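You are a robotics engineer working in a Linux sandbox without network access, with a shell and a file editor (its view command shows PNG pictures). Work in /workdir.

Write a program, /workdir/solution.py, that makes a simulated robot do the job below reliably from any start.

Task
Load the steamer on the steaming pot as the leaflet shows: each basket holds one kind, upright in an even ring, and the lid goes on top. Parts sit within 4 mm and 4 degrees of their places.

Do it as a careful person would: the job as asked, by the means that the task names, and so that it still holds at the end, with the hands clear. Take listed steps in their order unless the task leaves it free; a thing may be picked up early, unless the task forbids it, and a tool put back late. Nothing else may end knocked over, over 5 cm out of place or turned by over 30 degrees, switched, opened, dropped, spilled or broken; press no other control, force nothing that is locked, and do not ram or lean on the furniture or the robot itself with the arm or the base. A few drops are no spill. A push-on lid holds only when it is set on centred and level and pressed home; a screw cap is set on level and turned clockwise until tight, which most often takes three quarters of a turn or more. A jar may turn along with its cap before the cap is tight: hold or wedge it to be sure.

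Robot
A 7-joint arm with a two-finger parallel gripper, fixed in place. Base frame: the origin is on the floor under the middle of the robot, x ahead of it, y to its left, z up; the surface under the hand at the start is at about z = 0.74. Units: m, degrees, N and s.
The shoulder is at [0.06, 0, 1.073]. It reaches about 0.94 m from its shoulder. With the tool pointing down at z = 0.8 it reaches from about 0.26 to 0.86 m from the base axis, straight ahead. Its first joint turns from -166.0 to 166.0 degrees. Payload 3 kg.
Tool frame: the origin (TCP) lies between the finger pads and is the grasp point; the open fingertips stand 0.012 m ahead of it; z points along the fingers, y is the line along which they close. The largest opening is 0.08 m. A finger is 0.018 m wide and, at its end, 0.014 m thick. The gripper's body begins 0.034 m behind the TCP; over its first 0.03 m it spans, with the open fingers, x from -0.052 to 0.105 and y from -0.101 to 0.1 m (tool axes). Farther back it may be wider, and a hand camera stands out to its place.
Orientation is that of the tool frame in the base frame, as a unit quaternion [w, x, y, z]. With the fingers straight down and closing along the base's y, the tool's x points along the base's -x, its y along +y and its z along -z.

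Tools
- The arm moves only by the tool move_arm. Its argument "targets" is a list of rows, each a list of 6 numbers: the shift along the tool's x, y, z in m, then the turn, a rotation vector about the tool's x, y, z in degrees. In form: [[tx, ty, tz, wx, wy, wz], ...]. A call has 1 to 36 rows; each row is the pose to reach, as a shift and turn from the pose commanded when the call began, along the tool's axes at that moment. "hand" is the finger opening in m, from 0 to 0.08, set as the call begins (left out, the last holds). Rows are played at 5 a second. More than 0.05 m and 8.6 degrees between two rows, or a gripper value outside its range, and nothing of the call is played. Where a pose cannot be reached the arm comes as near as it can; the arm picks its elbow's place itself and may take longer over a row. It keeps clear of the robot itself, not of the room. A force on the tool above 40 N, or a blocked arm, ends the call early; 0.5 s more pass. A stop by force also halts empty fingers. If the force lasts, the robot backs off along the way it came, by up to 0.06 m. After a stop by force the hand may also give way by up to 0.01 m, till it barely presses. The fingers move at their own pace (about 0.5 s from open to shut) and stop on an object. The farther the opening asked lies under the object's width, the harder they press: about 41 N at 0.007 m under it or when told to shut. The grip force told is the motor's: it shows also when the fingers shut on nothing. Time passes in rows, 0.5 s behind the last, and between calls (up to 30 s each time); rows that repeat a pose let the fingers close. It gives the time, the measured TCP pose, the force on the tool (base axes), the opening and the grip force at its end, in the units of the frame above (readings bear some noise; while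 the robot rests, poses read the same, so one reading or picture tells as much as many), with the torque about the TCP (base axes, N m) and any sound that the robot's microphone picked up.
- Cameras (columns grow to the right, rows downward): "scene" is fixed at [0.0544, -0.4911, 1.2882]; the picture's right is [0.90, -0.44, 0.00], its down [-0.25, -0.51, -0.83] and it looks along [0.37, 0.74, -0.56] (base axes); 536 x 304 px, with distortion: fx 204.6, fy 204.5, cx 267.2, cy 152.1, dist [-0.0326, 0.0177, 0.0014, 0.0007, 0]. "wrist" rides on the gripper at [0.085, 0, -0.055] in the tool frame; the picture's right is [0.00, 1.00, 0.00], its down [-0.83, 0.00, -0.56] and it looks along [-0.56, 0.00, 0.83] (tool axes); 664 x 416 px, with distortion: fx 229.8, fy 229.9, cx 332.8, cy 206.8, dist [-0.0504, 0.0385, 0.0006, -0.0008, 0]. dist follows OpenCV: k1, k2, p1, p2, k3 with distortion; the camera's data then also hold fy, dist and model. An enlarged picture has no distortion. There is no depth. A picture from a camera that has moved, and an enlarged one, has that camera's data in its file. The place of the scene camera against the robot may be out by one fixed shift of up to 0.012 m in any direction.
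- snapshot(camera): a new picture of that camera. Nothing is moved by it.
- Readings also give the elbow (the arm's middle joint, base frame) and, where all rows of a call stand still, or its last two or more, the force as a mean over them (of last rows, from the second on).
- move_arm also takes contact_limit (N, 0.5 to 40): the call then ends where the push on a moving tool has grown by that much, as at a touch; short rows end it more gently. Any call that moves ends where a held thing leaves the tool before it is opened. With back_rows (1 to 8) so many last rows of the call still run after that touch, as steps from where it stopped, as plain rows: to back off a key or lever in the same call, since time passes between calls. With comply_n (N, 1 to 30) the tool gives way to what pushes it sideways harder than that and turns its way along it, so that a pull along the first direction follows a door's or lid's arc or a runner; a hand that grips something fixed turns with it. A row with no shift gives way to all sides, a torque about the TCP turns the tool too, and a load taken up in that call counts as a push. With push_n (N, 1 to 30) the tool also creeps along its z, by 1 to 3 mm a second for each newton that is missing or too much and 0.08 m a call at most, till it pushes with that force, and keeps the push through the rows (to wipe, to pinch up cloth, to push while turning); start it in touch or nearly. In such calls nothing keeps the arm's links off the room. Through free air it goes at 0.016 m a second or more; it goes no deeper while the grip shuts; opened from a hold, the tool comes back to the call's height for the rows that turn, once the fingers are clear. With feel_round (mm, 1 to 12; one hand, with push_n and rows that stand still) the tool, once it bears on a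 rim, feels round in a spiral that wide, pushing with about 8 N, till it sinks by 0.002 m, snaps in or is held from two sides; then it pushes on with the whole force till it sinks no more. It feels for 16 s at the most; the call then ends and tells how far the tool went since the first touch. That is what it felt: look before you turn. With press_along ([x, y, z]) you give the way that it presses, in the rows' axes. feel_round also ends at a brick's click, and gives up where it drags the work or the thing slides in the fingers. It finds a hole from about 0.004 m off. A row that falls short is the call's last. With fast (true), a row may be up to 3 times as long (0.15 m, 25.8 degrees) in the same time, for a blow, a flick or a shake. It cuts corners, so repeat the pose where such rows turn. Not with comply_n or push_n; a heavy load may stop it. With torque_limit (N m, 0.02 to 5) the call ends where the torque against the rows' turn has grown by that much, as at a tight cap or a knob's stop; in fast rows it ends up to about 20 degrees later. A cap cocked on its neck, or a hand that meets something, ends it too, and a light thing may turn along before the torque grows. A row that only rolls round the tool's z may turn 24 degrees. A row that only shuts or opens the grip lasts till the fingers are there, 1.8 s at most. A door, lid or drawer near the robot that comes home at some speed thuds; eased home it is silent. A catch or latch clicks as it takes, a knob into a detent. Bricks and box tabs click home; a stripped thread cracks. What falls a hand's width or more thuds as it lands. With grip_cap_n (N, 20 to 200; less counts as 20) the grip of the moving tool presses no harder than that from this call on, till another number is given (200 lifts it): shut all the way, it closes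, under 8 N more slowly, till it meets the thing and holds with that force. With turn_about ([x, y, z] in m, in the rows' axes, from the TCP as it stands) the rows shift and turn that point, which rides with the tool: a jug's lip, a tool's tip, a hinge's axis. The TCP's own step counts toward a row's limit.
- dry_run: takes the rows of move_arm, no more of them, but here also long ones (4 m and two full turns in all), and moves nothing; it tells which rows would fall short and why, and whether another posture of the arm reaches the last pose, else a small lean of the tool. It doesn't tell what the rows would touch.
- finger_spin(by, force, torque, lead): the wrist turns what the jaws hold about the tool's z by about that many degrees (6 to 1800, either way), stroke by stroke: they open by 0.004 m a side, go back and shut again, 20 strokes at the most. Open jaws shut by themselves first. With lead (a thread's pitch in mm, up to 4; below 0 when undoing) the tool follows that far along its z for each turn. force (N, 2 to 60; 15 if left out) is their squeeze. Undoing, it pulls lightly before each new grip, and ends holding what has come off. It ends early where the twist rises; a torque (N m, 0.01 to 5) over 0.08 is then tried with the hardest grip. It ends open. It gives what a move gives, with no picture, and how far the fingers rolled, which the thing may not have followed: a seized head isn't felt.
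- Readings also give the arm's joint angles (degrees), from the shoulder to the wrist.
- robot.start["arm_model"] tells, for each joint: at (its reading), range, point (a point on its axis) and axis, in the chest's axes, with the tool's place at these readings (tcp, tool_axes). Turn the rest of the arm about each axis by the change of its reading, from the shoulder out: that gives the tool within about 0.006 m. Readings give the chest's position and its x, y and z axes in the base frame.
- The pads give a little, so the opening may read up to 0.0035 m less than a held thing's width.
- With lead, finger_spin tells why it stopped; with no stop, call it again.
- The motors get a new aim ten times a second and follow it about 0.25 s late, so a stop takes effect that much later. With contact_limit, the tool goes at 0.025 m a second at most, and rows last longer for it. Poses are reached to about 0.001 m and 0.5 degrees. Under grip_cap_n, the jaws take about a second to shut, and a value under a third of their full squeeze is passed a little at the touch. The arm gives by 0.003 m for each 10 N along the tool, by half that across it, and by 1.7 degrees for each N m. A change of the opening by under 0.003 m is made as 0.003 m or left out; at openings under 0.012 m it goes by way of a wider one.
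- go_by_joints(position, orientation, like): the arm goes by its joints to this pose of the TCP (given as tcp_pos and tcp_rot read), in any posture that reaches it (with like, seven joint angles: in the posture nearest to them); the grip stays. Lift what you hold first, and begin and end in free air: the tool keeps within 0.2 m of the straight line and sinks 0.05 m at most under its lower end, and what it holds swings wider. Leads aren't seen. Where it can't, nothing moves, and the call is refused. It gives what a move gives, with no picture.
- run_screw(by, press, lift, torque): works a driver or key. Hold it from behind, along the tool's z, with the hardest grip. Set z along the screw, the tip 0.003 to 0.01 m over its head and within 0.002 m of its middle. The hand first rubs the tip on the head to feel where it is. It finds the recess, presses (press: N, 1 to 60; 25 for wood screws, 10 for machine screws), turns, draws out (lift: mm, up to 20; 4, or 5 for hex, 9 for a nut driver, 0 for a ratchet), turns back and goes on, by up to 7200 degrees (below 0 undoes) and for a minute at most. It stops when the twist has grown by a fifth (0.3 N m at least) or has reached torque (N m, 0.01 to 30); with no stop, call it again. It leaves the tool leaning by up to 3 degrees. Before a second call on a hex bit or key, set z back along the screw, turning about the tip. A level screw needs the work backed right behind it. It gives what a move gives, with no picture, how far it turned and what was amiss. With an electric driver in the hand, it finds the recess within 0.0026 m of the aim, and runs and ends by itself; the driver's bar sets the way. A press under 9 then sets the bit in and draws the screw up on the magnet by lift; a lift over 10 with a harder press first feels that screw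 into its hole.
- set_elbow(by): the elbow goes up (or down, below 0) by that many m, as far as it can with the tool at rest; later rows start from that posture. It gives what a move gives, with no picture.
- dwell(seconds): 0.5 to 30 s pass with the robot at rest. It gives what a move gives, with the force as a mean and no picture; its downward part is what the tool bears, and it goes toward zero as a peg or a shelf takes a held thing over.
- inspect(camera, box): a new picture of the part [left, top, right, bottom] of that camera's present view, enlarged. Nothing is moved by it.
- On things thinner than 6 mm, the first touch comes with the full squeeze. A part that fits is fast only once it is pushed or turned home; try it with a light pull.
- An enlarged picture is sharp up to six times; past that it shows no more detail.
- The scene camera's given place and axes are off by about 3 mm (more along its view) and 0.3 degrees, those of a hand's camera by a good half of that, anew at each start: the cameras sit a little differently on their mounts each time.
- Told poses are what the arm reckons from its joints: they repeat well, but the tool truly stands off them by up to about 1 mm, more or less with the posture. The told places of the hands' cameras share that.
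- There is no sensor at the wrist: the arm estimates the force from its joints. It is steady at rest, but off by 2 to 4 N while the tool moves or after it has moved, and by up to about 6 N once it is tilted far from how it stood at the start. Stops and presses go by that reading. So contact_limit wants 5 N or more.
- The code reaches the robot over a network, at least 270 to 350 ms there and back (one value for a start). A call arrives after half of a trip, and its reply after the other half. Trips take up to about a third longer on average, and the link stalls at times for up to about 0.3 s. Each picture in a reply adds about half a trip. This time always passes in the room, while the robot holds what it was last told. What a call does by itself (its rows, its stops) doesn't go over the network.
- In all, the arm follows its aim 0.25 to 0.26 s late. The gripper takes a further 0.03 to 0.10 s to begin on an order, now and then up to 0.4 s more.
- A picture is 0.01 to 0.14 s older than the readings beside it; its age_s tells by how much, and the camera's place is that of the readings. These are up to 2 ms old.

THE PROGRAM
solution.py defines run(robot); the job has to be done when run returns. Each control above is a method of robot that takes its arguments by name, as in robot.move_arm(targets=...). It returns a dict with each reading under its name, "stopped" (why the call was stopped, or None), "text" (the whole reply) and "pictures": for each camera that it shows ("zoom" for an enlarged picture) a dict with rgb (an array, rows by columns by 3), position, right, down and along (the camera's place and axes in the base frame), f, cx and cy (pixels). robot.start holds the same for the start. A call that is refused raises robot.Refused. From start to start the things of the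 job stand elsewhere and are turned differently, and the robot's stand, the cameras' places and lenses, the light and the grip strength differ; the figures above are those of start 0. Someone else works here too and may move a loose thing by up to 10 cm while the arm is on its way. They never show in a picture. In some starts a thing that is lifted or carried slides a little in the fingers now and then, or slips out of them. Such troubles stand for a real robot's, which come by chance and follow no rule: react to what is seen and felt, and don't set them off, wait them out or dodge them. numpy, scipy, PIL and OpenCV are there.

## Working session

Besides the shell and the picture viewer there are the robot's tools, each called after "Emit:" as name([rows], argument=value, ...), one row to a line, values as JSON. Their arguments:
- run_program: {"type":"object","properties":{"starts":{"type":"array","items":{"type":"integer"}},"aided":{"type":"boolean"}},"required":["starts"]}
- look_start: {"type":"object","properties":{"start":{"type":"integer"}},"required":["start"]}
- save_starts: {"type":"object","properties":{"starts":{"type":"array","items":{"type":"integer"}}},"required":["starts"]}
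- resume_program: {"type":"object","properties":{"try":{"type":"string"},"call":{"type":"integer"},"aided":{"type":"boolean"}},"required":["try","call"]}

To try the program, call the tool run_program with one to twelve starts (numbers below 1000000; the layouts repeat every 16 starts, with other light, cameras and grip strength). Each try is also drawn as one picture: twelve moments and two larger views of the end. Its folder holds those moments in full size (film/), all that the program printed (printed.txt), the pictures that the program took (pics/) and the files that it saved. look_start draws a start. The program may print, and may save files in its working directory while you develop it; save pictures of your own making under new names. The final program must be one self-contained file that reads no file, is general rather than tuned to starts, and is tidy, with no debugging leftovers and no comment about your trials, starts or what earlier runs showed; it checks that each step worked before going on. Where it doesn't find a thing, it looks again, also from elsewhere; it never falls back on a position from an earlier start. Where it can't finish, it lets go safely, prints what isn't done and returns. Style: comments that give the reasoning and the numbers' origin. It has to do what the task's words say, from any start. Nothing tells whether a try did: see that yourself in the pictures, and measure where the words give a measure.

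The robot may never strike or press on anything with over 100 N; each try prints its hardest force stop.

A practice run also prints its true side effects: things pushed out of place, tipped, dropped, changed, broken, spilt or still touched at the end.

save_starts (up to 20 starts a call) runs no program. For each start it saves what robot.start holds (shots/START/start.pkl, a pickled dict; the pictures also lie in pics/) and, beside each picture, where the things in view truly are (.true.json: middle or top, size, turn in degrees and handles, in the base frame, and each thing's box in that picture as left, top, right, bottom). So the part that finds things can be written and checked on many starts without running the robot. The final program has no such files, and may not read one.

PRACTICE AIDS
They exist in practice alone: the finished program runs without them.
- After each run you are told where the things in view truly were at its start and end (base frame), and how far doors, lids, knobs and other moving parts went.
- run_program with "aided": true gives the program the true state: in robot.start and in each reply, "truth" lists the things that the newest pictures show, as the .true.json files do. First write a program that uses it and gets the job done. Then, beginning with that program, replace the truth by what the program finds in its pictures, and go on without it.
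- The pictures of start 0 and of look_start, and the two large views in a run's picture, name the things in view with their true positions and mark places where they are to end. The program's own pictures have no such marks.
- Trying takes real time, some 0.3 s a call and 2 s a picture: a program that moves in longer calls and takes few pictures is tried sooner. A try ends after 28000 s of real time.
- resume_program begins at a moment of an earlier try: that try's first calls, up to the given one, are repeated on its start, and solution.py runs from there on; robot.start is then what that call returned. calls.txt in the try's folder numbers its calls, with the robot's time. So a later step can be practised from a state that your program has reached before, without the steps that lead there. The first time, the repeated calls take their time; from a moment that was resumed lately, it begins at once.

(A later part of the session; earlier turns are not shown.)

View /workdir/work/a.png

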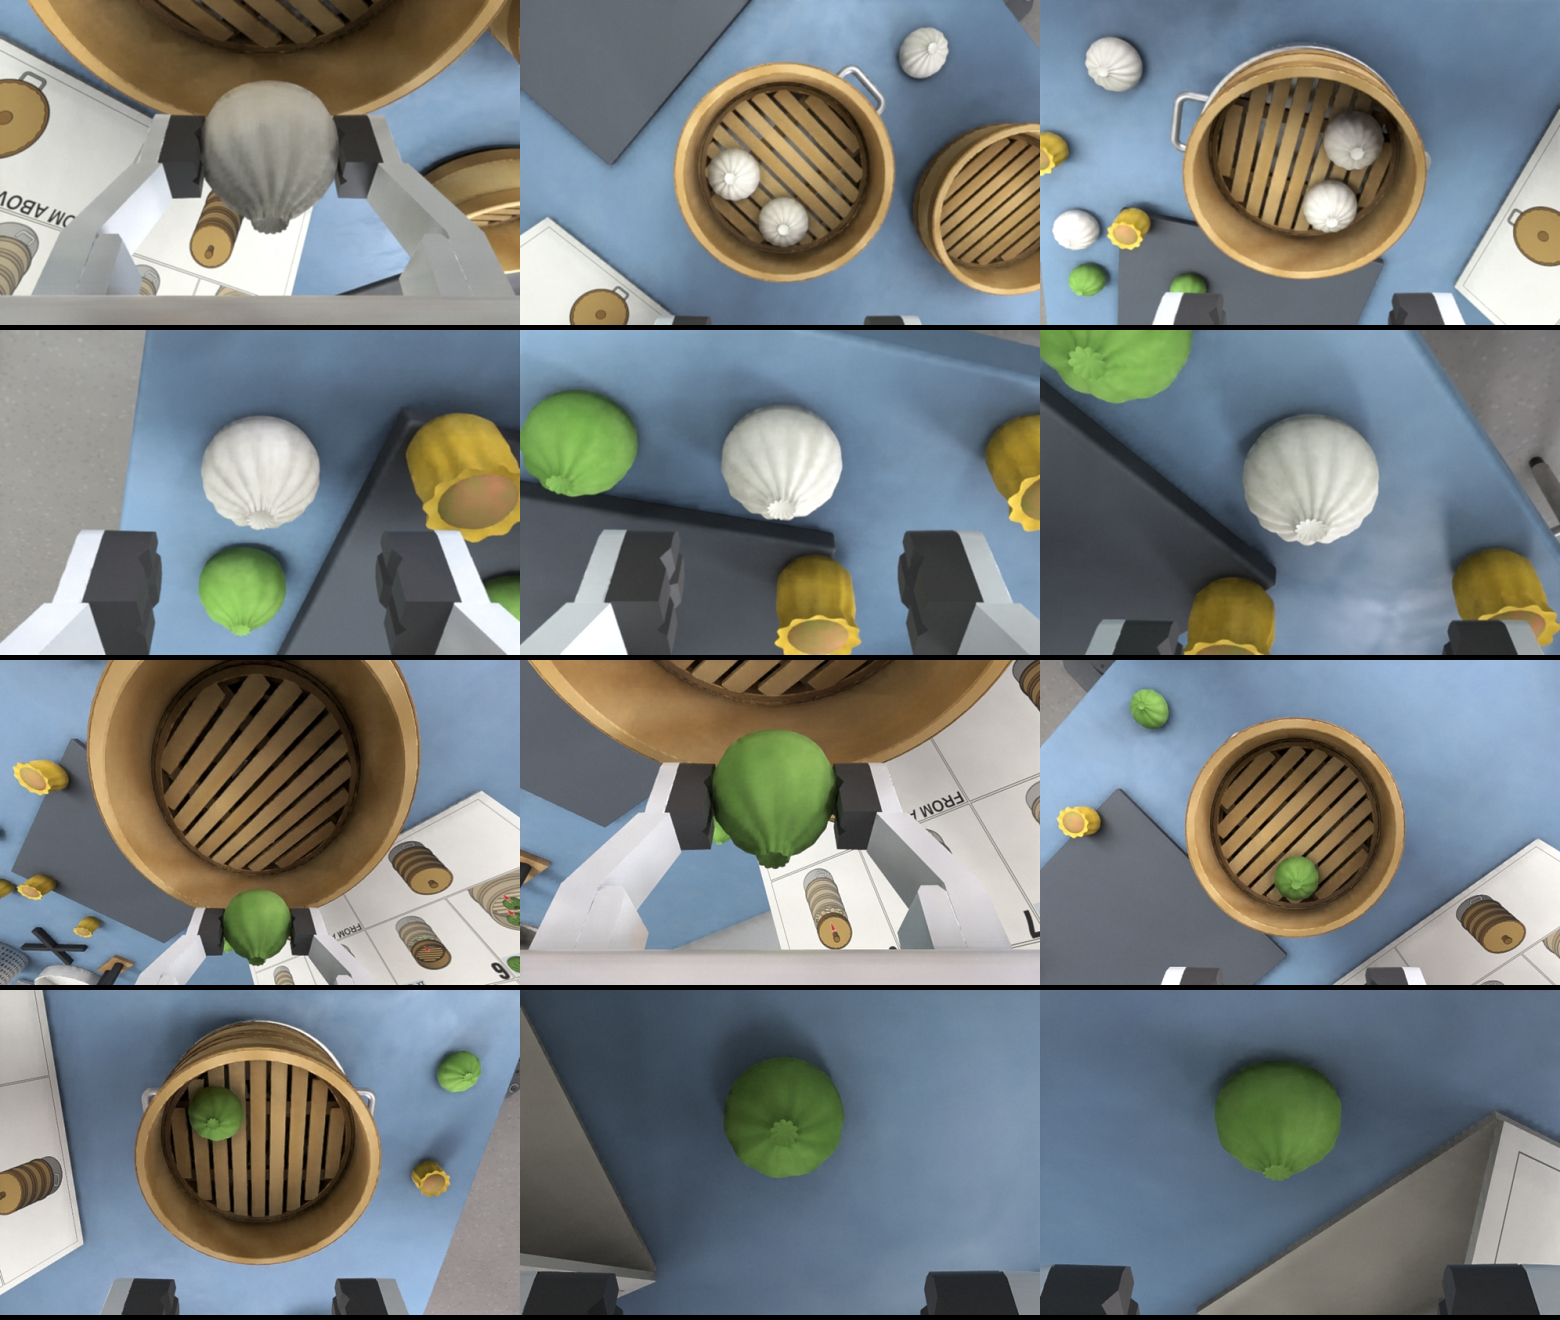

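```bash
cd /workdir && wc -l src/*.py && cat src/p1_head.py src/p2_arm.py
```

```text
   353 src/p1_head.py
   208 src/p2_arm.py
   382 src/p3_see.py
   375 src/p4_scene.py
   837 src/p5_job.py
  2155 total
"""Load the bamboo steamer on the steaming pot as its leaflet shows.

The leaflet's steps: a basket on the pot, 4 white buns, a basket, 4 green dumplings, a basket,
5 yellow dumplings, the lid.

All parts are solids of revolution, so one method measures them all: edges in the wrist camera's
pictures are planes that touch the part, and the part's pose is fitted to these planes.  Each part
is measured before it is gripped, again in the hand just above its place, and again once it is
let go; what does not sit right is taken up and set again.

Lengths are in m and angles in degrees.  A tool pose is [x, y, z, yaw, pitch, roll]: all angles
zero is fingers down with the camera on the -x side, and a positive pitch raises the camera.
"""
import contextlib
import copy
import itertools
from collections import Counter
from dataclasses import dataclass, replace
from functools import lru_cache, partial

import cv2
import numpy as np
from scipy.optimize import differential_evolution, linear_sum_assignment
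from scipy.spatial.transform import Rotation
from scipy.stats import qmc

MM = 0.001
UP = np.array([0.0, 0.0, 1.0])


class Setback(Exception):
    """A step did not work out; the job looks again and goes on from what it then sees."""


class Unavailable(Setback):
    """A part is not where it was, or the empty hand cannot get at it; another one may do."""


# ---------------------------------------------------------------------------------------------
# The parts
# ---------------------------------------------------------------------------------------------

@dataclass(frozen=True)
class Colour:
    """A material's (log red/green, log blue/green), which runs along a line as the light varies."""
    start: tuple
    end: tuple
    spread: float
    darkest: float = 0.0    # least log brightness; it tells neutral things from black ones

    def likeness(self, seen):
        """From 0 to 1, for samples of (log brightness, log red/green, log blue/green)."""
        line = np.subtract(self.end, self.start)
        off = seen[..., 1:] - self.start
        off = off - np.clip(off @ line / (line @ line), 0, 1)[..., None] * line
        like = 1 / (1 + ((off ** 2).sum(axis=-1) / self.spread ** 2) ** 2)
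        return np.nan_to_num(like * np.clip((seen[..., 0] - self.darkest) / 0.3, 0, 1))


# Colours as the wrist camera shows them once its cast is taken out against the blue table top.
TABLE_HUE = (-0.19, 0.18)
TABLE = Colour((-0.15, 0.14), (-0.28, 0.27), 0.06)
SLATE = Colour((-0.02, 0.04), (-0.07, 0.09), 0.05)
STEEL = Colour((-0.02, 0.05), (0.05, 0.0), 0.08, darkest=4.0)
DOUGH = Colour((-0.02, 0.02), (0.08, -0.12), 0.08, darkest=3.3)
BAMBOO = Colour((0.14, -0.26), (0.36, -0.60), 0.10)
FILLING = Colour((0.14, -0.52), (0.32, -0.33), 0.10)


@dataclass(frozen=True, eq=False)
class Kind:
    """Shape and colour of a part, which is a solid of revolution about its axis."""
    name: str
    colour: Colour
    radius: float
    height: float
    solid: np.ndarray       # rings (inner and outer radius, bottom, top) that the hand must avoid
    outline: tuple = ()     # a dumpling's convex pieces, as (radius, height) nodes
    rims: tuple = ()        # circles (radius, height, +1 for an outer edge or -1 for an inner one)
    waist: float = 0.0      # height at which a dumpling is best held
    tipping: float = 0.0    # tilt from which a dumpling still rights itself, by its outline
    lying: float = 0.0      # tilt at which it comes to rest otherwise


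def mm(*rows):
    return np.array(rows, float) * MM


# Sizes are measured on enlarged pictures of the parts.  A bun is held where it is widest; an open
# dumpling, whose wall is straight, so high up that the pads take its frill as well.
BUN = (mm((15.6, 0), (19.4, 3.2), (21, 8.3), (20.1, 15.4), (17.2, 20.5), (11.6, 25.7), (5.7, 28.6)),
       mm((5.6, 29), (4, 32)))
WHITE = Kind("white bun", DOUGH, 21 * MM, 32 * MM, mm((0, 21, 0, 21), (0, 13, 0, 32)),
             outline=BUN, waist=11 * MM, tipping=68, lying=135)
GREEN = Kind("green dumpling", Colour((-0.29, -0.55), (-0.24, -0.90), 0.15), 19 * MM, 29 * MM,
             WHITE.solid * 19 / 21, outline=tuple(piece * 19 / 21 for piece in BUN),
             waist=10.5 * MM, tipping=68, lying=135)
YELLOW = Kind("yellow dumpling", Colour((0.15, -0.70), (0.26, -1.35), 0.10), 15.5 * MM, 31 * MM,
              mm((0, 15.5, 0, 31)),
              outline=(mm((12.3, 0), (15.1, 4), (15.6, 12.5), (15.1, 17.7), (13.8, 23)),
                       mm((14, 22.8), (15.6, 27.9), (0, 31))),
              waist=18 * MM, tipping=32, lying=90)
POT = Kind("pot", STEEL, 82 * MM, 60 * MM, mm((0, 76, 0, 60), (0, 82, 54, 60)),
           rims=((81.6 * MM, 59.5 * MM, 1),))
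BASKET = Kind("basket", BAMBOO, 79 * MM, 56 * MM, mm((73, 79, 0, 56), (0, 79, 0, 12)),
              rims=((72.8 * MM, 56 * MM, -1), (79 * MM, 56 * MM, 1)))
LID = Kind("lid", BAMBOO, 81 * MM, 58 * MM, mm((0, 81, 0, 26), (0, 55, 0, 34), (0, 14, 0, 58)),
           rims=((80 * MM, 22 * MM, 1),))
DUMPLINGS = (WHITE, GREEN, YELLOW)

FOOT_DEPTH = 8 * MM         # the foot ring of a basket or the lid sinks this far into its seat
BASKET_FLOOR = 12 * MM      # top of the slats over the basket's foot
BASKET_INNER = 73 * MM
SLAT_PITCH = 14 * MM
HANDLE_HEIGHT = 42 * MM
HANDLE_HALF_LENGTH = 22 * MM
SLATE_THICKNESS = 10 * MM
TABLE_HEIGHT = 0.74         # as told; the pot's rim gives the exact figure
SQUARE = 0.25               # sine of the 15 degrees within which pads meet a dumpling square
LEVEL = 2.0                 # with its foot ring on the rim of its seat, a part leans by 3 or more
UPRIGHT = 12.0              # a dumpling on level ground either stands or leans far more than this

# From the leaflet's drawings, scaled by the basket's width: the slats run along the pot's handle
# bars, and piece i of n stands 41 mm from the middle, (i + 1/2) / n of a turn from the slats.
LAYERS = ((WHITE, 4), (GREEN, 4), (YELLOW, 5))
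RING_RADIUS = 41 * MM


@dataclass(eq=False)
class Thing:
    """A part and where it is: the middle of its underside, its axis and its slats' direction."""
    kind: Kind
    foot: np.ndarray
    axis: np.ndarray
    turn: float = 0.0
    score: float = 1.0      # how plainly it showed in the survey

    def at(self, height):
        return self.foot + height * self.axis

    @property
    def middle(self):
        return self.at(0.45 * self.kind.height)

    @property
    def grip_point(self):
        """A dumpling's waist; one that lies on its side is gripped nearer its middle."""
        return self.at(self.kind.waist if self.tilt < 60 else self.kind.height / 2.4)

    @property
    def tilt(self):
        return angle_between(self.axis, UP)

    def extent(self, direction):
        """How far a dumpling reaches from its foot along a unit direction."""
        return support(np.vstack(self.kind.outline), direction @ self.axis)

    def width(self, direction):
        """A dumpling's width between pads that close along that direction.  If they meet it
        nearly square to its axis, they turn it square."""
        if abs(direction @ self.axis) < SQUARE:
            return 2 * self.kind.radius
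        return self.extent(direction) + self.extent(-direction)

    @property
    def lowest(self):
        return self.foot[2] - self.extent(-UP)

    def circle(self, radius, height, count):
        """Points of a circle about the axis, and the outward direction at each."""
        first, second = across(self.axis)
        outward = heading(np.arange(count) * 360 / count)[:, :2] @ [first, second]
        return self.at(height) + radius * outward, outward

    def nudged(self, change):
        """The same part, shifted by three numbers and tipped about its middle by two more."""
        first, second = across(self.axis)
        axis = unit(self.axis + change[3] * first + change[4] * second)
        foot = self.middle + change[:3] - 0.45 * self.kind.height * axis
        return replace(self, axis=axis, foot=foot)

    def distance(self, points):
        """How far points lie from the part; below zero inside it."""
        height = (points - self.foot) @ self.axis
        radius = np.linalg.norm(points - self.foot - height[..., None] * self.axis, axis=-1)
        return np.min([beyond(np.maximum(radius - outer, inner - radius if inner else -1),
                              np.maximum(height - top, bottom - height))
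                       for inner, outer, bottom, top in self.kind.solid], axis=0)

    def hull(self, margin=0.0):
        """Points round the part's outside."""
        return np.vstack([self.circle(outer + margin, height, 24)[0]
                          for _, outer, bottom, top in self.kind.solid
                          for height in (bottom, top + margin)])

    def convex_pieces(self):
        """Hulls that fill the part; a basket counts as 36 lengths of wall."""
        if self.kind is not BASKET:
            return [self.hull()]
        corners = np.array([self.circle(radius, height, 36)[0] for height in (0, BASKET.height)
                            for radius in (BASKET_INNER, BASKET.radius)])
        return [corners[:, [i - 1, i]].reshape(-1, 3) for i in range(36)]

    def moved(self, shift=0.0, rotation=np.eye(3)):
        """The same part after the rigid motion p -> rotation p + shift."""
        return replace(self, foot=rotation @ self.foot + shift, axis=rotation @ self.axis)


# ---------------------------------------------------------------------------------------------
# Geometry
# ---------------------------------------------------------------------------------------------

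DOWN = np.diag([-1.0, 1.0, -1.0])
SHOULDER = np.array([0.06, 0.0, 1.073])


def unit(v):
    return v / np.linalg.norm(v, axis=-1, keepdims=True)


def heading(degrees):
    """Level unit vector(s) at that angle from the base's x."""
    a = np.radians(degrees)
    return np.stack([np.cos(a), np.sin(a), np.zeros_like(a)], axis=-1)


def bearing(v):
    return np.degrees(np.arctan2(v[1], v[0]))


def azimuth(point):
    return bearing(point[:3] - SHOULDER)


def wrap(degrees, period=360.0):
    return (degrees + period / 2) % period - period / 2


def apart(a, b):
    """Level distance between two points."""
    return float(np.hypot(a[0] - b[0], a[1] - b[1]))


def angle_between(a, b):
    return float(np.degrees(np.arccos(np.clip(a @ b, -1.0, 1.0))))


def across(axis):
    """Two unit vectors at right angles to the axis and to each other."""
    first = unit(np.cross(axis, np.eye(3)[np.argmin(np.abs(axis))]))
    return first, np.cross(axis, first)


def beyond(*excesses):
    """Distance from a box, given how far a point lies past it along each of its axes."""
    return (np.sqrt(sum(np.maximum(excess, 0) ** 2 for excess in excesses))
            + np.minimum(np.max(excesses, axis=0), 0))


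def support(outline, cosine):
    """Reach of a convex solid of revolution along directions with that cosine to its axis."""
    cosine = np.asarray(cosine)[..., None]
    sine = np.sqrt(np.maximum(1.0 - cosine ** 2, 0.0))
    return (outline[:, 0] * sine + outline[:, 1] * cosine).max(axis=-1)


def axes_of(pose):
    """Tool axes (as columns) of one pose or of an array of poses."""
    return Rotation.from_euler("ZYX", np.asarray(pose)[..., 3:], degrees=True).as_matrix() @ DOWN


def make_pose(position, yaw, pitch=0.0, roll=0.0):
    return np.array([*position, yaw, pitch, roll], float)


def pose_from(position, axes, near_yaw):
    yaw, pitch, roll = Rotation.from_matrix(axes @ DOWN).as_euler("ZYX", degrees=True)
    return make_pose(position, near_yaw + wrap(yaw - near_yaw), pitch, roll)


def shifted(pose, shift):
    return pose + np.r_[shift, 0.0, 0.0, 0.0]


def backed(pose, distance):
    return shifted(pose, -distance * axes_of(pose)[:, 2])


def into_tool(thing, pose):
    axes = axes_of(pose)
    return replace(thing.moved(-axes.T @ pose[:3], axes.T), turn=thing.turn - pose[3])


def out_of_tool(thing, pose):
    return replace(thing.moved(pose[:3], axes_of(pose)), turn=thing.turn + pose[3])


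def leeway(x, y, z, axes=np.eye(3)):
    """Three spans, given in mm, as vectors along these axes."""
    return mm(x, y, z)[:, None] * axes.T


def spread_points(count, dimensions):
    """Evenly scattered points in the cube from -1 to 1, the first of them its middle."""
    points = 2 * qmc.Halton(dimensions, scramble=False).random(count) - 1
    points[0] = 0.0
    return points


def search(score, centre, spans, count=600, rounds=4):
    """The best of ever narrower scatters about a centre; score takes all trials at once."""
    centre, spans = np.array(centre, float), np.array(spans, float)
    scatter = spread_points(count, len(centre))
    for _ in range(rounds):
        trials = centre + spans * scatter
        centre = trials[np.argmax(score(trials))]
        spans = spans * min(0.5, 3 * count ** (-1 / len(centre)))
    return centre


def least_squares(residuals, start, scale, rounds=12):
    """Gauss-Newton with Cauchy weights, so that stray edges count for little.

    residuals(x) gives the measured misfits (softened beyond scale) and the prior ones (not
    softened, in units of their spread).  Gives the best x and its cost.
    """
    def both(x):
        measured, prior = residuals(x)
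        return np.r_[measured / scale, prior], len(measured)

    def cost(r, n):
        return np.log1p(r[:n] ** 2).sum() + (r[n:] ** 2).sum()

    x = np.array(start, float)
    r, n = both(x)
    for _ in range(rounds):
        weight = np.r_[1 / (1 + r[:n] ** 2), np.ones(len(r) - n)]
        slope = np.stack([(both(x + 1e-5 * e)[0] - r) / 1e-5 for e in np.eye(len(x))], axis=1)
        normal = slope.T @ (weight[:, None] * slope)
        step = -np.linalg.solve(normal + 1e-4 * np.diag(np.diag(normal)) + 1e-6 * np.eye(len(x)),
                                slope.T @ (weight * r))
        for share in (1.5, 1.0, 0.4, 0.1):
            trial = both(x + share * step)[0]
            if cost(trial, n) < cost(r, n):
                break
        gain = cost(r, n) - cost(trial, n)
        if gain > 0:
            x, r = x + share * step, trial
        if gain < 0.01:
            break
    return x, cost(r, n)


# ---------------------------------------------------------------------------------------------
# The arm
# ---------------------------------------------------------------------------------------------

# Joint 7 lets the tool's yaw run from 111 degrees under the arm's azimuth to 217 over it; the
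# elbow's swing uses up to 20 of these.
YAW_RANGE = (-92.0, 198.0)
# The wrist's middle lies 0.207 m behind the TCP and 0.088 m toward the elbow.  Its distance from
# the shoulder runs from 0.20 m (arm folded) to 0.719 m (arm stretched).
WRIST_BACK, WRIST_SIDE = 0.207, 0.088
WRIST_REACH = (0.215, 0.712)
# The forearm bulges to one side of the wrist.  Balls of 55 mm radius fill it: each lies so far
# along joint 6's axis, and so far toward the elbow.
FOREARM = mm((0, 0), (45, 0), (85, 0), (80, 55), (75, 110), (50, 165), (0, 220), (0, 280))
FOREARM_RADIUS = 55 * MM


def yaws_at(position, yaw, period=360.0):
    """The values of that yaw, give or take whole periods, that joint 7 allows at a position."""
    first = azimuth(position) + YAW_RANGE[0]
    return np.arange(first + (yaw - first) % period, azimuth(position) + YAW_RANGE[1], period)


def block(x, y, z, spacing):
    """Points over the faces of a box with these ranges, all in mm."""
    sides = [np.linspace(low, high, int(np.ceil((high - low) / spacing)) + 1)
             for low, high in (x, y, z)]
    points = np.stack(np.meshgrid(*sides), axis=-1).reshape(-1, 3)
    outermost = (points == points.min(axis=0)) | (points == points.max(axis=0))
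    return points[outermost.any(axis=1)] * MM


def hand_pieces(opening):
    """Points over the hand in tool axes, from the task's figures and from pictures of it."""
    tip = block((-9.5, 9.5), (0, 14), (-5, 12), 7)
    root = block((-10.5, 10.5), (0, 14), (-35, -5), 7)
    root[:, 1] += np.interp(root[:, 2], mm(-21, -5), mm(12, 0))     # it bends outward
    fingers = [(piece + [0, opening / 2, 0]) * [1, side, 1]
               for piece in (tip, root) for side in (-1, 1)]
    neck = np.vstack([Thing(POT, np.zeros(3), UP).circle(50 * MM, z, 12)[0]
                      for z in mm(-110, -140, -170, -200, -230, -260)])
    return [*fingers, block((-21, 21), (-103, 103), (-100, -35), 14),
            block((-53, -25), (-25, 25), (-90, -35), 14),
            block((25, 112), (-20, 20), (-85, -42), 14), neck]


@lru_cache(maxsize=64)
def hand_points(opening):
    return np.vstack(hand_pieces(opening))


def subdivide(poses, step, turn):
    """Poses along the straight legs between the given ones, without the first."""
    path = []
    for a, b in zip(poses, poses[1:]):
        change = np.abs(b - a)
        count = max(np.linalg.norm(change[:3]) / step, change[3:].sum() / turn)
        count = int(np.ceil(count - 1e-6))
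        path += [a + (b - a) * (i + 1) / count for i in range(count)]
    return path


class Arm:
    """Moves the tool along poses and knows which poses the joints allow."""

    def __init__(self, robot):
        self.robot = robot
        self.model = {key: np.array(value) for key, value in robot.start["arm_model"].items()}
        self.chest = np.array(robot.start["chest position"])
        self.note(robot.start, 0.0)

    def note(self, reading, near_yaw=None):
        """Keep a reading.  Moves are reckoned from the measured pose, so errors do not add up."""
        w, x, y, z = reading["tcp_rot"]
        self.pose = pose_from(reading["tcp_pos"], Rotation.from_quat([x, y, z, w]).as_matrix(),
                              self.pose[3] if near_yaw is None else near_yaw)
        self.reading, self.opening = reading, reading["finger_gap"]

    @property
    def squeeze(self):
        """The force on what is between the fingers.  Fingers shut on nothing press too, but a
        basket's wall keeps them 5 mm apart."""
        return self.reading["grip_force"] if self.opening > 2.5 * MM else 0.0

    def follow(self, poses, step=0.035, **options):
        """Go through the poses, by that step in each row.  Gives why a call stopped, or None."""
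        path = subdivide([self.pose, *poses], step, 7.0) or [self.pose]
        alarms = 0
        while path:
            # 22 rows of 7 degrees keep each row's rotation vector short of the wrap at 180.
            rows, start = np.array(path[:22]), self.pose
            axes = axes_of(start)
            turns = Rotation.from_matrix(axes.T @ axes_of(rows)).as_rotvec(degrees=True)
            targets = np.c_[(rows[:, :3] - start[:3]) @ axes, turns]
            self.note(self.robot.move_arm(targets=targets.tolist(), **options))
            # Poses are reached to 1 mm and 0.5 degrees, and a long way adds up to 1 per cent.
            errors = np.linalg.norm((rows - self.pose) / [MM, MM, MM, 0.5, 0.5, 0.5], axis=1)
            stopped = self.reading["stopped"]
            if stopped and "left the tool" in stopped and self.opening > 2.5 * MM and alarms < 5:
                # A soft thing that gives in the grip raises this alarm too; the caller checks.
                alarms += 1
                path = subdivide([self.pose, *path[errors.argmin():]], step, 7.0) or [self.pose]
            elif stopped or errors[-1] > 4 + 10 * np.linalg.norm(targets[-1, :3]) + len(rows) / 10:
                return stopped or "it fell short"
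            else:
                path = path[len(rows):]
        return None

    def swing(self, pose):
        """Go to a pose in free air by the joints, which also brings the elbow back up."""
        x, y, z, w = Rotation.from_matrix(axes_of(pose)).as_quat()
        self.note(self.robot.go_by_joints(position=pose[:3].tolist(), orientation=[w, x, y, z],
                                          like=self.joints_for(pose).tolist()), pose[3])
        if self.reading["stopped"]:
            raise Setback(f"the arm stopped: {self.reading['stopped']}")

    def hand(self, opening):
        self.note(self.robot.move_arm(targets=[[0.0] * 6], hand=float(min(opening, 0.08))))

    def settle(self):
        self.note(self.robot.dwell(seconds=0.5))

    def feel(self):
        """A light grip's force to about 0.15 N: a single reading is twice as far off.  The motor's
        brief peaks, which say nothing of the grip, count as none."""
        forces = []
        for _ in range(4):
            self.settle()
            forces.append(self.squeeze if self.squeeze < 4 else 0.0)
        return np.mean(forces)

    @property
    def turned_over(self):
        """Near the base the arm may turn its wrist over, where its joints soon reach their ends."""
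        return abs(self.reading["joint angles"][4]) > 100

    def raise_elbow(self):
        """Turns about the base leave the elbow swung out; bring it back up before work."""
        if abs(self.reading["joint angles"][2]) > 22:
            self.note(self.robot.set_elbow(by=0.1))

    def forward(self, joints):
        """TCP, tool axes, and each joint's point and axis, at these joint angles."""
        model = self.model
        turns = Rotation.from_rotvec(model["axis"] * (joints - model["at"])[:, None],
                                     degrees=True).as_matrix()
        rotation, shift = np.eye(3), self.chest
        points, axes = [], []
        for turn, point, axis in zip(turns, model["point"], model["axis"]):
            points.append(rotation @ point + shift)
            axes.append(rotation @ axis)
            rotation = rotation @ turn
            shift = points[-1] - rotation @ point
        return (rotation @ model["tcp"] + shift, rotation @ model["tool_axes"].T,
                np.array(points), np.array(axes))

    def joints_for(self, pose):
        """Joint angles with the elbow up that bring the tool to that pose, or as near as can be."""
        goal = axes_of(pose)
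        facing = azimuth(pose[:3] - WRIST_BACK * goal[:, 2])
        joints = np.array([facing, 15.0, 0.0, 120.0, 0.0, 45.0, facing - pose[3]])
        mobility = np.array([1.0, 1.0, 0.15, 1.0, 1.0, 1.0, 1.0])     # the elbow swings last
        for _ in range(25):
            tcp, axes, points, joint_axes = self.forward(joints)
            error = np.r_[pose[:3] - tcp, 0.3 * Rotation.from_matrix(goal @ axes.T).as_rotvec()]
            if np.abs(error).max() < 0.5 * MM:
                break
            slope = np.vstack([np.cross(joint_axes, tcp - points).T, 0.3 * joint_axes.T]) * mobility
            step = mobility * (slope.T @ np.linalg.solve(slope @ slope.T + 2e-4 * np.eye(6), error))
            joints = joints + np.degrees(step) * min(1.0, 0.5 / np.abs(step).max())
        return joints

    def posture(self, pose):
        """The middles of balls that fill the forearm at a pose, or None if it is out of reach."""
        if stretch(pose) > WRIST_REACH[1]:
            return None
        joints, limits = self.joints_for(pose), self.model["range"]
        tcp, tool, points, axes = self.forward(joints)
        free = np.minimum(joints - limits[:, 0], limits[:, 1] - joints)
        if not (np.linalg.norm(tcp - pose[:3]) < 1 * MM
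                and WRIST_REACH[0] < np.linalg.norm(points[5] - SHOULDER) < WRIST_REACH[1]
                and free[3] > 1.5 and np.delete(free, 3).min() > 8 and abs(joints[4]) < 110):
            return None
        balls = points[5] + FOREARM @ [axes[5], unit(points[3] - points[5])]
        # The arm picks its elbow's place itself, which turns the wrist about the tool a little.
        swings = Rotation.from_rotvec(np.outer([-20, 0, 20], tool[:, 2]), degrees=True).as_matrix()
        return tcp + ((balls - tcp) @ swings).reshape(-1, 3)


def stretch(pose):
    """How far the wrist's middle has to be from the shoulder."""
    finger, back = axes_of(pose)[:, 2], backed(pose, WRIST_BACK)[:3] - SHOULDER
    return np.linalg.norm(back - WRIST_SIDE * unit(back - (back @ finger) * finger))


def within_reach(pose):
    """The pose, shifted toward or away from the base just enough for an easy reach."""
    outward = heading(azimuth(pose))
    finger = axes_of(pose)[:, 2]
    sideways = unit(outward - (outward @ finger) * finger)
    wrist = pose[:3] - WRIST_BACK * finger - WRIST_SIDE * sideways
    rise, out = wrist[2] - SHOULDER[2], (wrist - SHOULDER) @ outward
    # However high the wrist is, it stays 0.22 m out, so that the hand clears the upper arm.
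    nearest = max(np.sqrt(max((WRIST_REACH[0] + 0.03) ** 2 - rise ** 2, 0.0)), 0.22)
    farthest = np.sqrt(max((WRIST_REACH[1] - 0.015) ** 2 - rise ** 2, 0.0))
    return shifted(pose, outward * (np.clip(out, nearest, farthest) - out))
```

```bash
cd /workdir && sed -n 1,420p src/p5_job.py
```

```text
# ---------------------------------------------------------------------------------------------
# Moving among the things, and looking at them
# ---------------------------------------------------------------------------------------------

# The hand comes and goes straight along its fingers for this far.  That also lifts what it holds
# over any part that someone may have put in the way.
APPROACH = 0.065
HOVER = 0.03                # a basket or the lid is measured this far over its seat
CREDIBLE = 0.4              # share of a part's edges that must suit a pose; a true one has 0.6 to 1
CHANCE = 0.25               # well over the 0.1 that stray edges reach where no rim is
LIGHT_GRIP = 0.6            # the least force that carries a dumpling safely
STIFFNESS = 0.7 / MM        # how the grip force grows as the pads sink into one
SURVEY_HEIGHT = 1.12        # of the TCP: a hand's width over the leaflet and the finished steamer


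def way_in(pose):
    """A working pose, and two more on the straight way to it."""
    return [backed(pose, share * APPROACH) for share in (0, 0.4, 1)]


def overhead(angle, radius, yaw):
    """A pose over everything, at that azimuth and distance, with the hand at that yaw to the arm.
    At a pitch of 22 the fingers leave free all that lies straight under the camera."""
    position = SHOULDER * [1, 1, 0] + radius * heading(angle) + SURVEY_HEIGHT * UP
    return within_reach(make_pose(position, angle + yaw, 22))


def routes(start, goal):
    """Ways between two poses, the simplest first: straight, then ever higher over the things.
    Close to the base the hand has to go outward before it can rise, and if the steamer stands
    there, round the base before that."""
    yield [goal]
    for steps_aside in ((0, 0), (-25, 0), (25, 0), (0, -25), (0, 25)):
        ends = [make_pose(SHOULDER + apart(pose, SHOULDER) * heading(azimuth(pose) + angle)
                          + (pose[2] - SHOULDER[2]) * UP, pose[3] + angle, *pose[4:])
                for pose, angle in zip((start, goal), steps_aside)]
        for height in np.arange(max(start[2], goal[2]), SURVEY_HEIGHT + 0.08, 0.03):
            over = [make_pose([*pose[:2], height], pose[3]) for pose in ends]
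            way = over[:1] + subdivide(over, 0.05, 45)
            yield [ends[0], *map(within_reach, way), ends[1], goal]
            yield [ends[0], *map(within_reach, [ends[0], *way, ends[1]]), ends[1], goal]


def squarely(piece, pose):
    """Whether a hand at that pose takes an upright dumpling from above, well within the pads."""
    waist = into_tool(piece, pose).at(piece.kind.waist)
    return max(piece.tilt, abs(pose[4])) < UPRIGHT and abs(waist[0]) < 5 * MM and waist[2] < 11 * MM


class Camera:
    """Takes the wrist camera's pictures and knows its colour cast and its error on its mount."""

    def __init__(self, arm):
        self.arm = arm
        data, tool = arm.robot.start["pictures"]["wrist"], axes_of(arm.pose)
        self.place = (data["position"] - arm.pose[:3]) @ tool
        self.axes = np.array([data["right"], data["down"], data["along"]]) @ tool
        self.focal, self.centre = data["f"], np.array([data["cx"], data["cy"]])
        self.corner = np.array(np.shape(data["rgb"])[1::-1]) - 1
        self.cast = np.zeros(3, np.float32)
        self.mount = np.zeros(6)

    def eye(self, pose):
        return pose[:3] + axes_of(pose) @ self.place

    def pose_to_see(self, point, distance, yaw, pitch, lower):
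        """The pose that shows a point from that distance, so many degrees under the middle row."""
        tool = axes_of(make_pose(point, yaw, pitch))
        sight = heading(lower)[:2] @ self.axes[[2, 1]]
        return make_pose(point - tool @ (distance * sight + self.place), yaw, pitch)

    def picture(self, data):
        """A picture without the fingers and the gripper's front."""
        # The camera's place tells where the arm has settled since its last reading.
        tool = np.array([data["right"], data["down"], data["along"]]).T @ self.axes
        self.arm.pose = pose_from(data["position"] - tool @ self.place, tool, self.arm.pose[3])
        picture = Picture(data, self.arm.pose)
        picture.remount(self.mount)
        picture.colours -= self.cast
        # The fingers are taken 2 mm farther in, where they squeeze what they hold out of shape.
        front = [piece[piece[:, 2] > -45 * MM] @ axes_of(picture.pose).T
                 for piece in hand_pieces(self.arm.opening - 4 * MM)[:5]]
        return picture.without([picture.pose[:3] + piece for piece in front], 7)

    def snapshot(self):
        return self.picture(self.arm.robot.snapshot(camera="wrist")["pictures"]["wrist"])

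    def zoom(self, thing, margin=0.02):
        """An enlarged picture of a thing and that margin round it."""
        pose = self.arm.pose
        local = (thing.hull(margin) - self.eye(pose)) @ axes_of(pose) @ self.axes.T
        pixels = self.centre + self.focal * local[:, :2] / np.maximum(local[:, 2:], 0.01)
        first = np.clip(pixels.min(axis=0), 0, self.corner - 60)
        last = np.clip(pixels.max(axis=0), first + 60, self.corner)
        box = [int(value) for value in (*first, *last)]
        return self.picture(self.arm.robot.inspect(camera="wrist", box=box)["pictures"]["zoom"])

    def balance(self, pictures):
        """Take the colour cast out of these pictures and all later ones."""
        table = np.vstack([table_pixels(picture) for picture in pictures])
        if not len(table):
            raise Setback("the table is not in the pictures")
        change = np.r_[0.0, np.median(table[:, 1:], axis=0) - TABLE_HUE].astype(np.float32)
        self.cast += change
        for picture in pictures:
            picture.colours -= change


class Worker:
    """The arm, its camera and what it knows of the table."""

    def __init__(self, robot):
        self.arm = Arm(robot)
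        self.camera = Camera(self.arm)
        self.scene = Scene()
        self.held = None        # the part in the hand, in tool axes
        self.source = None      # the pose at which it was taken
        self.slips = Counter()  # how often each kind has slipped out of the fingers
        self.surveys = 0
        self.overview = []      # the last survey's pictures
        self.false_alarms = []  # places where a close look did not find what the survey showed

    # -- planning ------------------------------------------------------------------------------

    def room(self, poses, points, without=None):
        """The least room of points that ride with the tool.  The ground's height is known far
        better than the places of things, so a millimetre over it counts as four."""
        poses = np.atleast_2d(poses)
        points = poses[:, None, :3] + points @ axes_of(poses).transpose(0, 2, 1)
        return min(self.scene.room(points, without).min(),
                   4 * self.scene.above_ground(points).min())

    def arm_fits(self, pose):
        """Whether the joints allow a pose with the forearm clear of everything."""
        balls = self.arm.posture(pose)
        return balls is not None and self.scene.room(balls).min() > FOREARM_RADIUS + 12 * MM

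    def cheapest(self, options, trouble):
        """Of (cost, pose, ...) options, the best once the slow trouble(pose, ...) is added."""
        best, lowest = None, np.inf
        for cost, *option in sorted(options, key=lambda option: option[0]):
            if cost >= lowest:
                break
            cost += trouble(*option)
            if cost < lowest:
                best, lowest = option, cost
        return best

    def tightness(self, pose, points, without=None, least=3 * MM, plenty=15 * MM):
        """What speaks against working at a pose: 0 with plenty of room, 3 with the least."""
        way = way_in(pose)
        room = self.room(pose, points, without)
        if room >= least:
            room = self.room(way, points, without)
        if room < least or not (self.arm_fits(way[0]) and self.arm_fits(way[-1])):
            return np.inf
        return 3 * max(plenty - room, 0) / (plenty - least)

    def turning(self, yaw):
        """A small cost, so that the wrist does not turn more than it has to."""
        return abs(yaw - self.arm.pose[3]) / 300

    def still_held(self):
        """A dumpling's light grip can read as none, so then the camera has the last word."""
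        pressing = self.arm.squeeze > 0.4       # empty fingers read up to 0.3 N
        if pressing or self.held.kind not in DUMPLINGS:
            return pressing
        piece = out_of_tool(self.held, self.arm.pose)
        core = piece.circle(0.4 * piece.kind.radius, piece.kind.waist, 12)[0]
        return piece.kind.colour.likeness(self.camera.zoom(piece).sample(core)).mean() > 0.2

    def move(self, *poses, **options):
        """A move that has to arrive, and with the held part."""
        why = self.arm.follow(poses, **options)
        if self.held and not self.still_held():
            kind, self.held = self.held.kind, None
            self.slips[kind] += 1
            self.arm.hand(max(self.arm.opening + 8 * MM, 0.02))
            raise Setback(f"the {kind.name} slipped out of the fingers")
        if why:
            raise Setback(f"the arm stopped: {why}")

    def riding_points(self):
        """Points over the hand and what it holds."""
        points = hand_points(self.arm.opening)
        return np.vstack([points, self.held.hull()]) if self.held else points

    def swing_up(self):
        """Go up by the joints, which gets out of any posture, on the way that has the most room."""
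        arm, points = self.arm, self.riding_points()

        def room(goal):
            way = np.linspace(arm.reading["joint angles"], arm.joints_for(goal), 16)[1:]
            return self.room([pose_from(*arm.forward(joints)[:2], 0.0) for joints in way], points)

        goals = [overhead(azimuth(arm.pose) + angle, radius, yaw) for angle in (0, -25, 25)
                 for radius in (0.5, 0.35) for yaw in (0, 60, -60, 120, 180)]
        arm.swing(max(goals, key=room) if self.scene.clutter else goals[0])

    def route_to(self, goal):
        """The first clear way to a pose in free air, or None."""
        start, points = self.arm.pose, self.riding_points()
        needed = min(0.02, 0.8 * self.room([start, goal], points))
        for route in routes(start, goal):
            path = subdivide([start, *route], 0.015, 8.0) or [goal]
            if self.room(path, points) >= needed and all(map(self.arm_fits, path[1:])):
                return route
        return None

    def rise(self):
        """Take the hand up to where it clears everything; straight up, if no way is known."""
        pose = self.arm.pose
        way = subdivide([pose, make_pose([*pose[:2], SURVEY_HEIGHT], pose[3])], 0.05, 45)
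        way = [within_reach(step) for step in way]
        if way and self.scene.clutter:
            way = self.route_to(way[-1]) or way
        if self.arm.turned_over or self.arm.follow(way):
            self.swing_up()

    def travel(self, goal):
        """Go to a pose in free air; where no way is clear from here, begin anew from above."""
        route = None if self.arm.turned_over else self.route_to(goal)
        if not route:
            self.rise()
            route = self.route_to(goal)
        if not route:
            raise Setback("there is no clear way for the hand")
        self.move(*route)
        self.arm.raise_elbow()

    # -- looking -------------------------------------------------------------------------------

    def sweep(self, azimuths, radius, yaw):
        """Pictures from above, beginning at the nearer end."""
        pictures = []
        for angle in sorted(azimuths, reverse=azimuth(self.arm.pose) > np.mean(azimuths)):
            self.arm.swing(overhead(angle, radius, yaw))
            pictures.append(self.camera.snapshot())
        return pictures

    def look_over_table(self):
        """Take pictures of the whole table, each time from other places."""
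        offset = wrap(11.0 * self.surveys, 30.0)
        self.surveys += 1
        self.rise()
        self.arm.hand(0.015)        # nearly shut fingers hide the least
        pictures = self.sweep(np.arange(-90, 91, 30) + offset, 0.56, 0)
        self.camera.balance(pictures)
        # With the hand turned round, the camera stands over the far half of the table.
        angles = [azimuth(view.pose) for view in pictures if len(table_pixels(view)) > 40000]
        if angles:
            pictures += self.sweep(np.arange(min(angles), max(angles) + 15, 25), 0.6, 180)
        self.overview = pictures
        self.arm.hand(0.06)

    def seek(self, thing, spans, tip):
        """The pot, a basket or the lid where the last survey shows it, within that leeway and that
        tip of a guess; if it does not show, the guess."""
        found, agreed = find_round(taken_nearest(self.overview, thing.foot, 3), thing, spans, tip)
        return found if agreed > CHANCE else replace(thing)

    def likeliest(self, things):
        """Things by how plainly they showed; those that a close look did not bear out come last."""
        return sorted(things, key=lambda thing: -thing.score + 0.3 * sum(
            apart(thing.foot, place) < 0.015 for place in self.false_alarms))

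    def survey(self):
        """Look over the whole table and note all that is on it."""
        scene, moved = self.scene, False
        self.look_over_table()
        if len(scene.stack) > 1:        # someone may have moved the steamer, by up to 10 cm
            top = scene.stack[-1]
            shift = self.seek(top, leeway(105, 105, 4), 1).foot - top.foot
            moved = apart(shift, np.zeros(2)) > 8 * MM
            scene.shift_steamer(shift * moved)
        built = [thing.hull(3 * MM) for thing in scene.stack if len(scene.stack) > 1]
        survey = Survey([picture.without(built) for picture in self.overview], scene.height)
        scene.table, scene.slate, bamboo = survey.table, survey.slate(), survey.bamboo()
        open_pot = survey.pot(bamboo) if len(scene.stack) < 2 else None
        if open_pot:
            scene.stack = [open_pot]
        elif not scene.stack:
            raise Setback("the pot is not in the pictures")
        scene.leaflet = scene.leaflet or survey.leaflet(scene.stack[0])
        scene.loose = [thing for thing in bamboo if apart(thing.foot, scene.stack[0].foot) > 0.12]
        large = [scene.leaflet, *scene.stack, *scene.loose]
        for kind in DUMPLINGS:
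            pieces = [piece for piece in survey.dumplings(kind, scene.slate)
                      if min(thing.distance(piece.middle) for thing in large) > 0.4 * kind.radius]
            # Paper and glints score up to 0.45: such a spot counts only if dumplings are lacking.
            scene.loose += [piece for rank, piece in enumerate(self.likeliest(pieces))
                            if piece.score > 0.45 or rank < scene.still_loose(kind)]
        scene.clutter = survey.clutter([scene.slate, scene.leaflet, *scene.stack, *scene.loose])
        if open_pot:
            self.measure_pot()
        elif moved:
            self.measure_steamer()

    def measure_steamer(self):
        """Take the place and the turn of the whole steamer from its top basket."""
        top = self.scene.stack[-1]
        found = replace(top)
        turn = slat_direction(self.measure(found), found)[0]
        self.scene.shift_steamer(found.foot - top.foot, wrap(turn - top.turn, 180))

    def measure_pot(self):
        """See the pot from all round; that also shows how the camera sits on its mount."""
        scene, pot = self.scene, self.scene.stack[0]
        pictures = []
        for turn, distance, pitch in ((190, 0.2, 0), (180, 0.3, 25), (100, 0.2, 0), (10, 0.2, 0),
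                                      (0, 0.3, 30), (-80, 0.2, 0)):
            self.travel(within_reach(self.camera.pose_to_see(
                pot.at(POT.height), distance, azimuth(pot.foot) + turn, pitch, -8)))
            pictures.append(self.camera.zoom(pot, 0.03))
        mount, found, agreed = calibrate(pictures, pot)
        # A view may be out by 2 mm with the arm's posture; a third of its edges then still agree.
        if agreed < CHANCE:
            raise Setback("the pot's rim does not show clearly")
        self.camera.mount = mount
        # The bars' bearing is taken toward the right of one who reads the leaflet.
        right = scene.leaflet.facing - 90
        found.turn = right + wrap(handle_direction(pictures, found) - right, 180)
        scene.stack, scene.height = [found], found.foot[2]

    def unavailable(self, thing, why):
        self.false_alarms.append(thing.foot)
        return Unavailable(f"the {thing.kind.name} {why}")

    def two_views(self, thing):
        """Enlarged pictures of a thing from two sides."""
        small = thing.kind in DUMPLINGS
        # (distance, pitch, degrees under the picture's middle), the best first.  A dumpling's
        # outline tells most from the side; a basket has to be seen down to its floor.
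        # The last ones, with the hand leaning away from the base, are for things at full reach.
        views = (((0.175, 0, 10), (0.175, 20, 10), (0.23, 0, 0), (0.23, 25, 5), (0.3, 20, 0),
                  (0.22, -15, 5), (0.2, 30, -20), (0.28, -20, 0)) if small else
                 ((0.25, 20, -6), (0.25, 5, 0), (0.32, 20, -6), (0.3, -10, 0), (0.28, 35, -20)))
        target = thing.middle if small else thing.at(thing.kind.rims[0][1])
        points = hand_points(self.arm.opening)

        def trouble(pose):
            if not self.arm_fits(pose) or self.room(pose, points) < 0.02:
                return np.inf
            return 6 * (1 - self.scene.share_seen(self.camera.eye(pose), thing)) if small else 0.0

        pictures = []
        for _ in range(2):
            options = []
            for rank, (distance, pitch, lower) in enumerate(views):
                for yaw in yaws_at(target, self.arm.pose[3], 15):
                    pose = self.camera.pose_to_see(target, distance, yaw, pitch, lower)
                    # Lines of sight 55 (35) degrees apart fix the depth as well as the rest.
                    narrow = sum(max((55 if small else 35) - angle_between(
                        unit(self.camera.eye(pose) - target), unit(other.origin - target)), 0)
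                        for other in pictures)
                    options.append((0.4 * rank + self.turning(yaw) + narrow / 12, pose))
            best = self.cheapest(options, trouble)
            if not best:
                raise self.unavailable(thing, "cannot be seen from close by")
            self.travel(best[0])
            pictures.append(self.camera.zoom(thing, 0.025))
        return pictures

    def fit_lying(self, pictures, piece):
        """Take a dumpling's pose from the pictures, if they bear it out; gives how well they do."""
        found, agreed = find_dumpling(self.scene.singled_out(pictures, piece), piece,
                                      self.scene.ground_under)
        if agreed > CREDIBLE:
            piece.foot, piece.axis = found.foot, found.axis
        return agreed

    def measure(self, thing):
        """Measure a thing from close by; gives the pictures."""
        pictures = self.two_views(thing)
        if thing.kind in DUMPLINGS:
            agreed = self.fit_lying(pictures, thing)
        else:
            on_table = thing.foot[2] < self.scene.height + 0.01
            found, agreed = (find_round(pictures, thing, leeway(35, 35, 3), 1) if on_table
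                             else find_round(pictures, thing, leeway(12, 12, 8), 7))
            if agreed > CREDIBLE:
                rim = thing.kind.rims[0][1]
                thing.axis = found.axis if found.tilt > LEVEL else UP
                thing.foot = found.at(rim) - rim * thing.axis
        if agreed <= CREDIBLE:
            raise self.unavailable(thing, "is not where it was")
        return pictures

    def confirm(self, thing):
        """A last look on the way in: someone may have moved the thing since it was measured."""
        if thing.kind not in DUMPLINGS:
            picture = self.camera.zoom(thing)
            if self.held:
                picture = picture.without([out_of_tool(self.held, picture.pose).hull(3 * MM)])
            found, agreed = find_round([picture], thing, leeway(4, 4, 2), 1)
        elif self.scene.share_seen(self.camera.eye(self.arm.pose), thing) > 0.6:
            found, agreed = fit_dumpling(self.scene.singled_out([self.camera.zoom(thing)], thing),
                                         thing, near(thing, leeway(1, 1, 0.5), 2))
        else:
            return
        if agreed < CREDIBLE or apart(found.middle, thing.middle) > 4 * MM:
            raise Setback(f"the {thing.kind.name} is not where it was")

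    def look_at_held(self):
        """See where the part now lies in the hand.  One picture tells little along its line of
        sight, so the part is taken to lie as it was gripped unless the picture says otherwise."""
        pictures = [self.camera.zoom(out_of_tool(self.held, self.arm.pose))]
        pose, axes = self.arm.pose, axes_of(self.arm.pose)
        guess = out_of_tool(self.held, pose)
        if guess.kind is BASKET:
            # Closing on the curved wall swivels a basket about the grip; its slats show how far.
            swivel = wrap(slat_direction(pictures, guess)[0] - guess.turn, 180)
            guess = out_of_tool(self.held, pose + [0, 0, 0, swivel, 0, 0])
        if guess.kind in DUMPLINGS:
            pictures = self.scene.singled_out(pictures, guess)
            found, agreed = fit_dumpling(pictures, guess,
                                         near(guess, leeway(0.1, 0.1, 0.3, axes), 1))
        else:
            found, agreed = find_round(pictures, guess, leeway(1.5, 1, 4, axes), 2.5)
        if agreed < 0.7:
```

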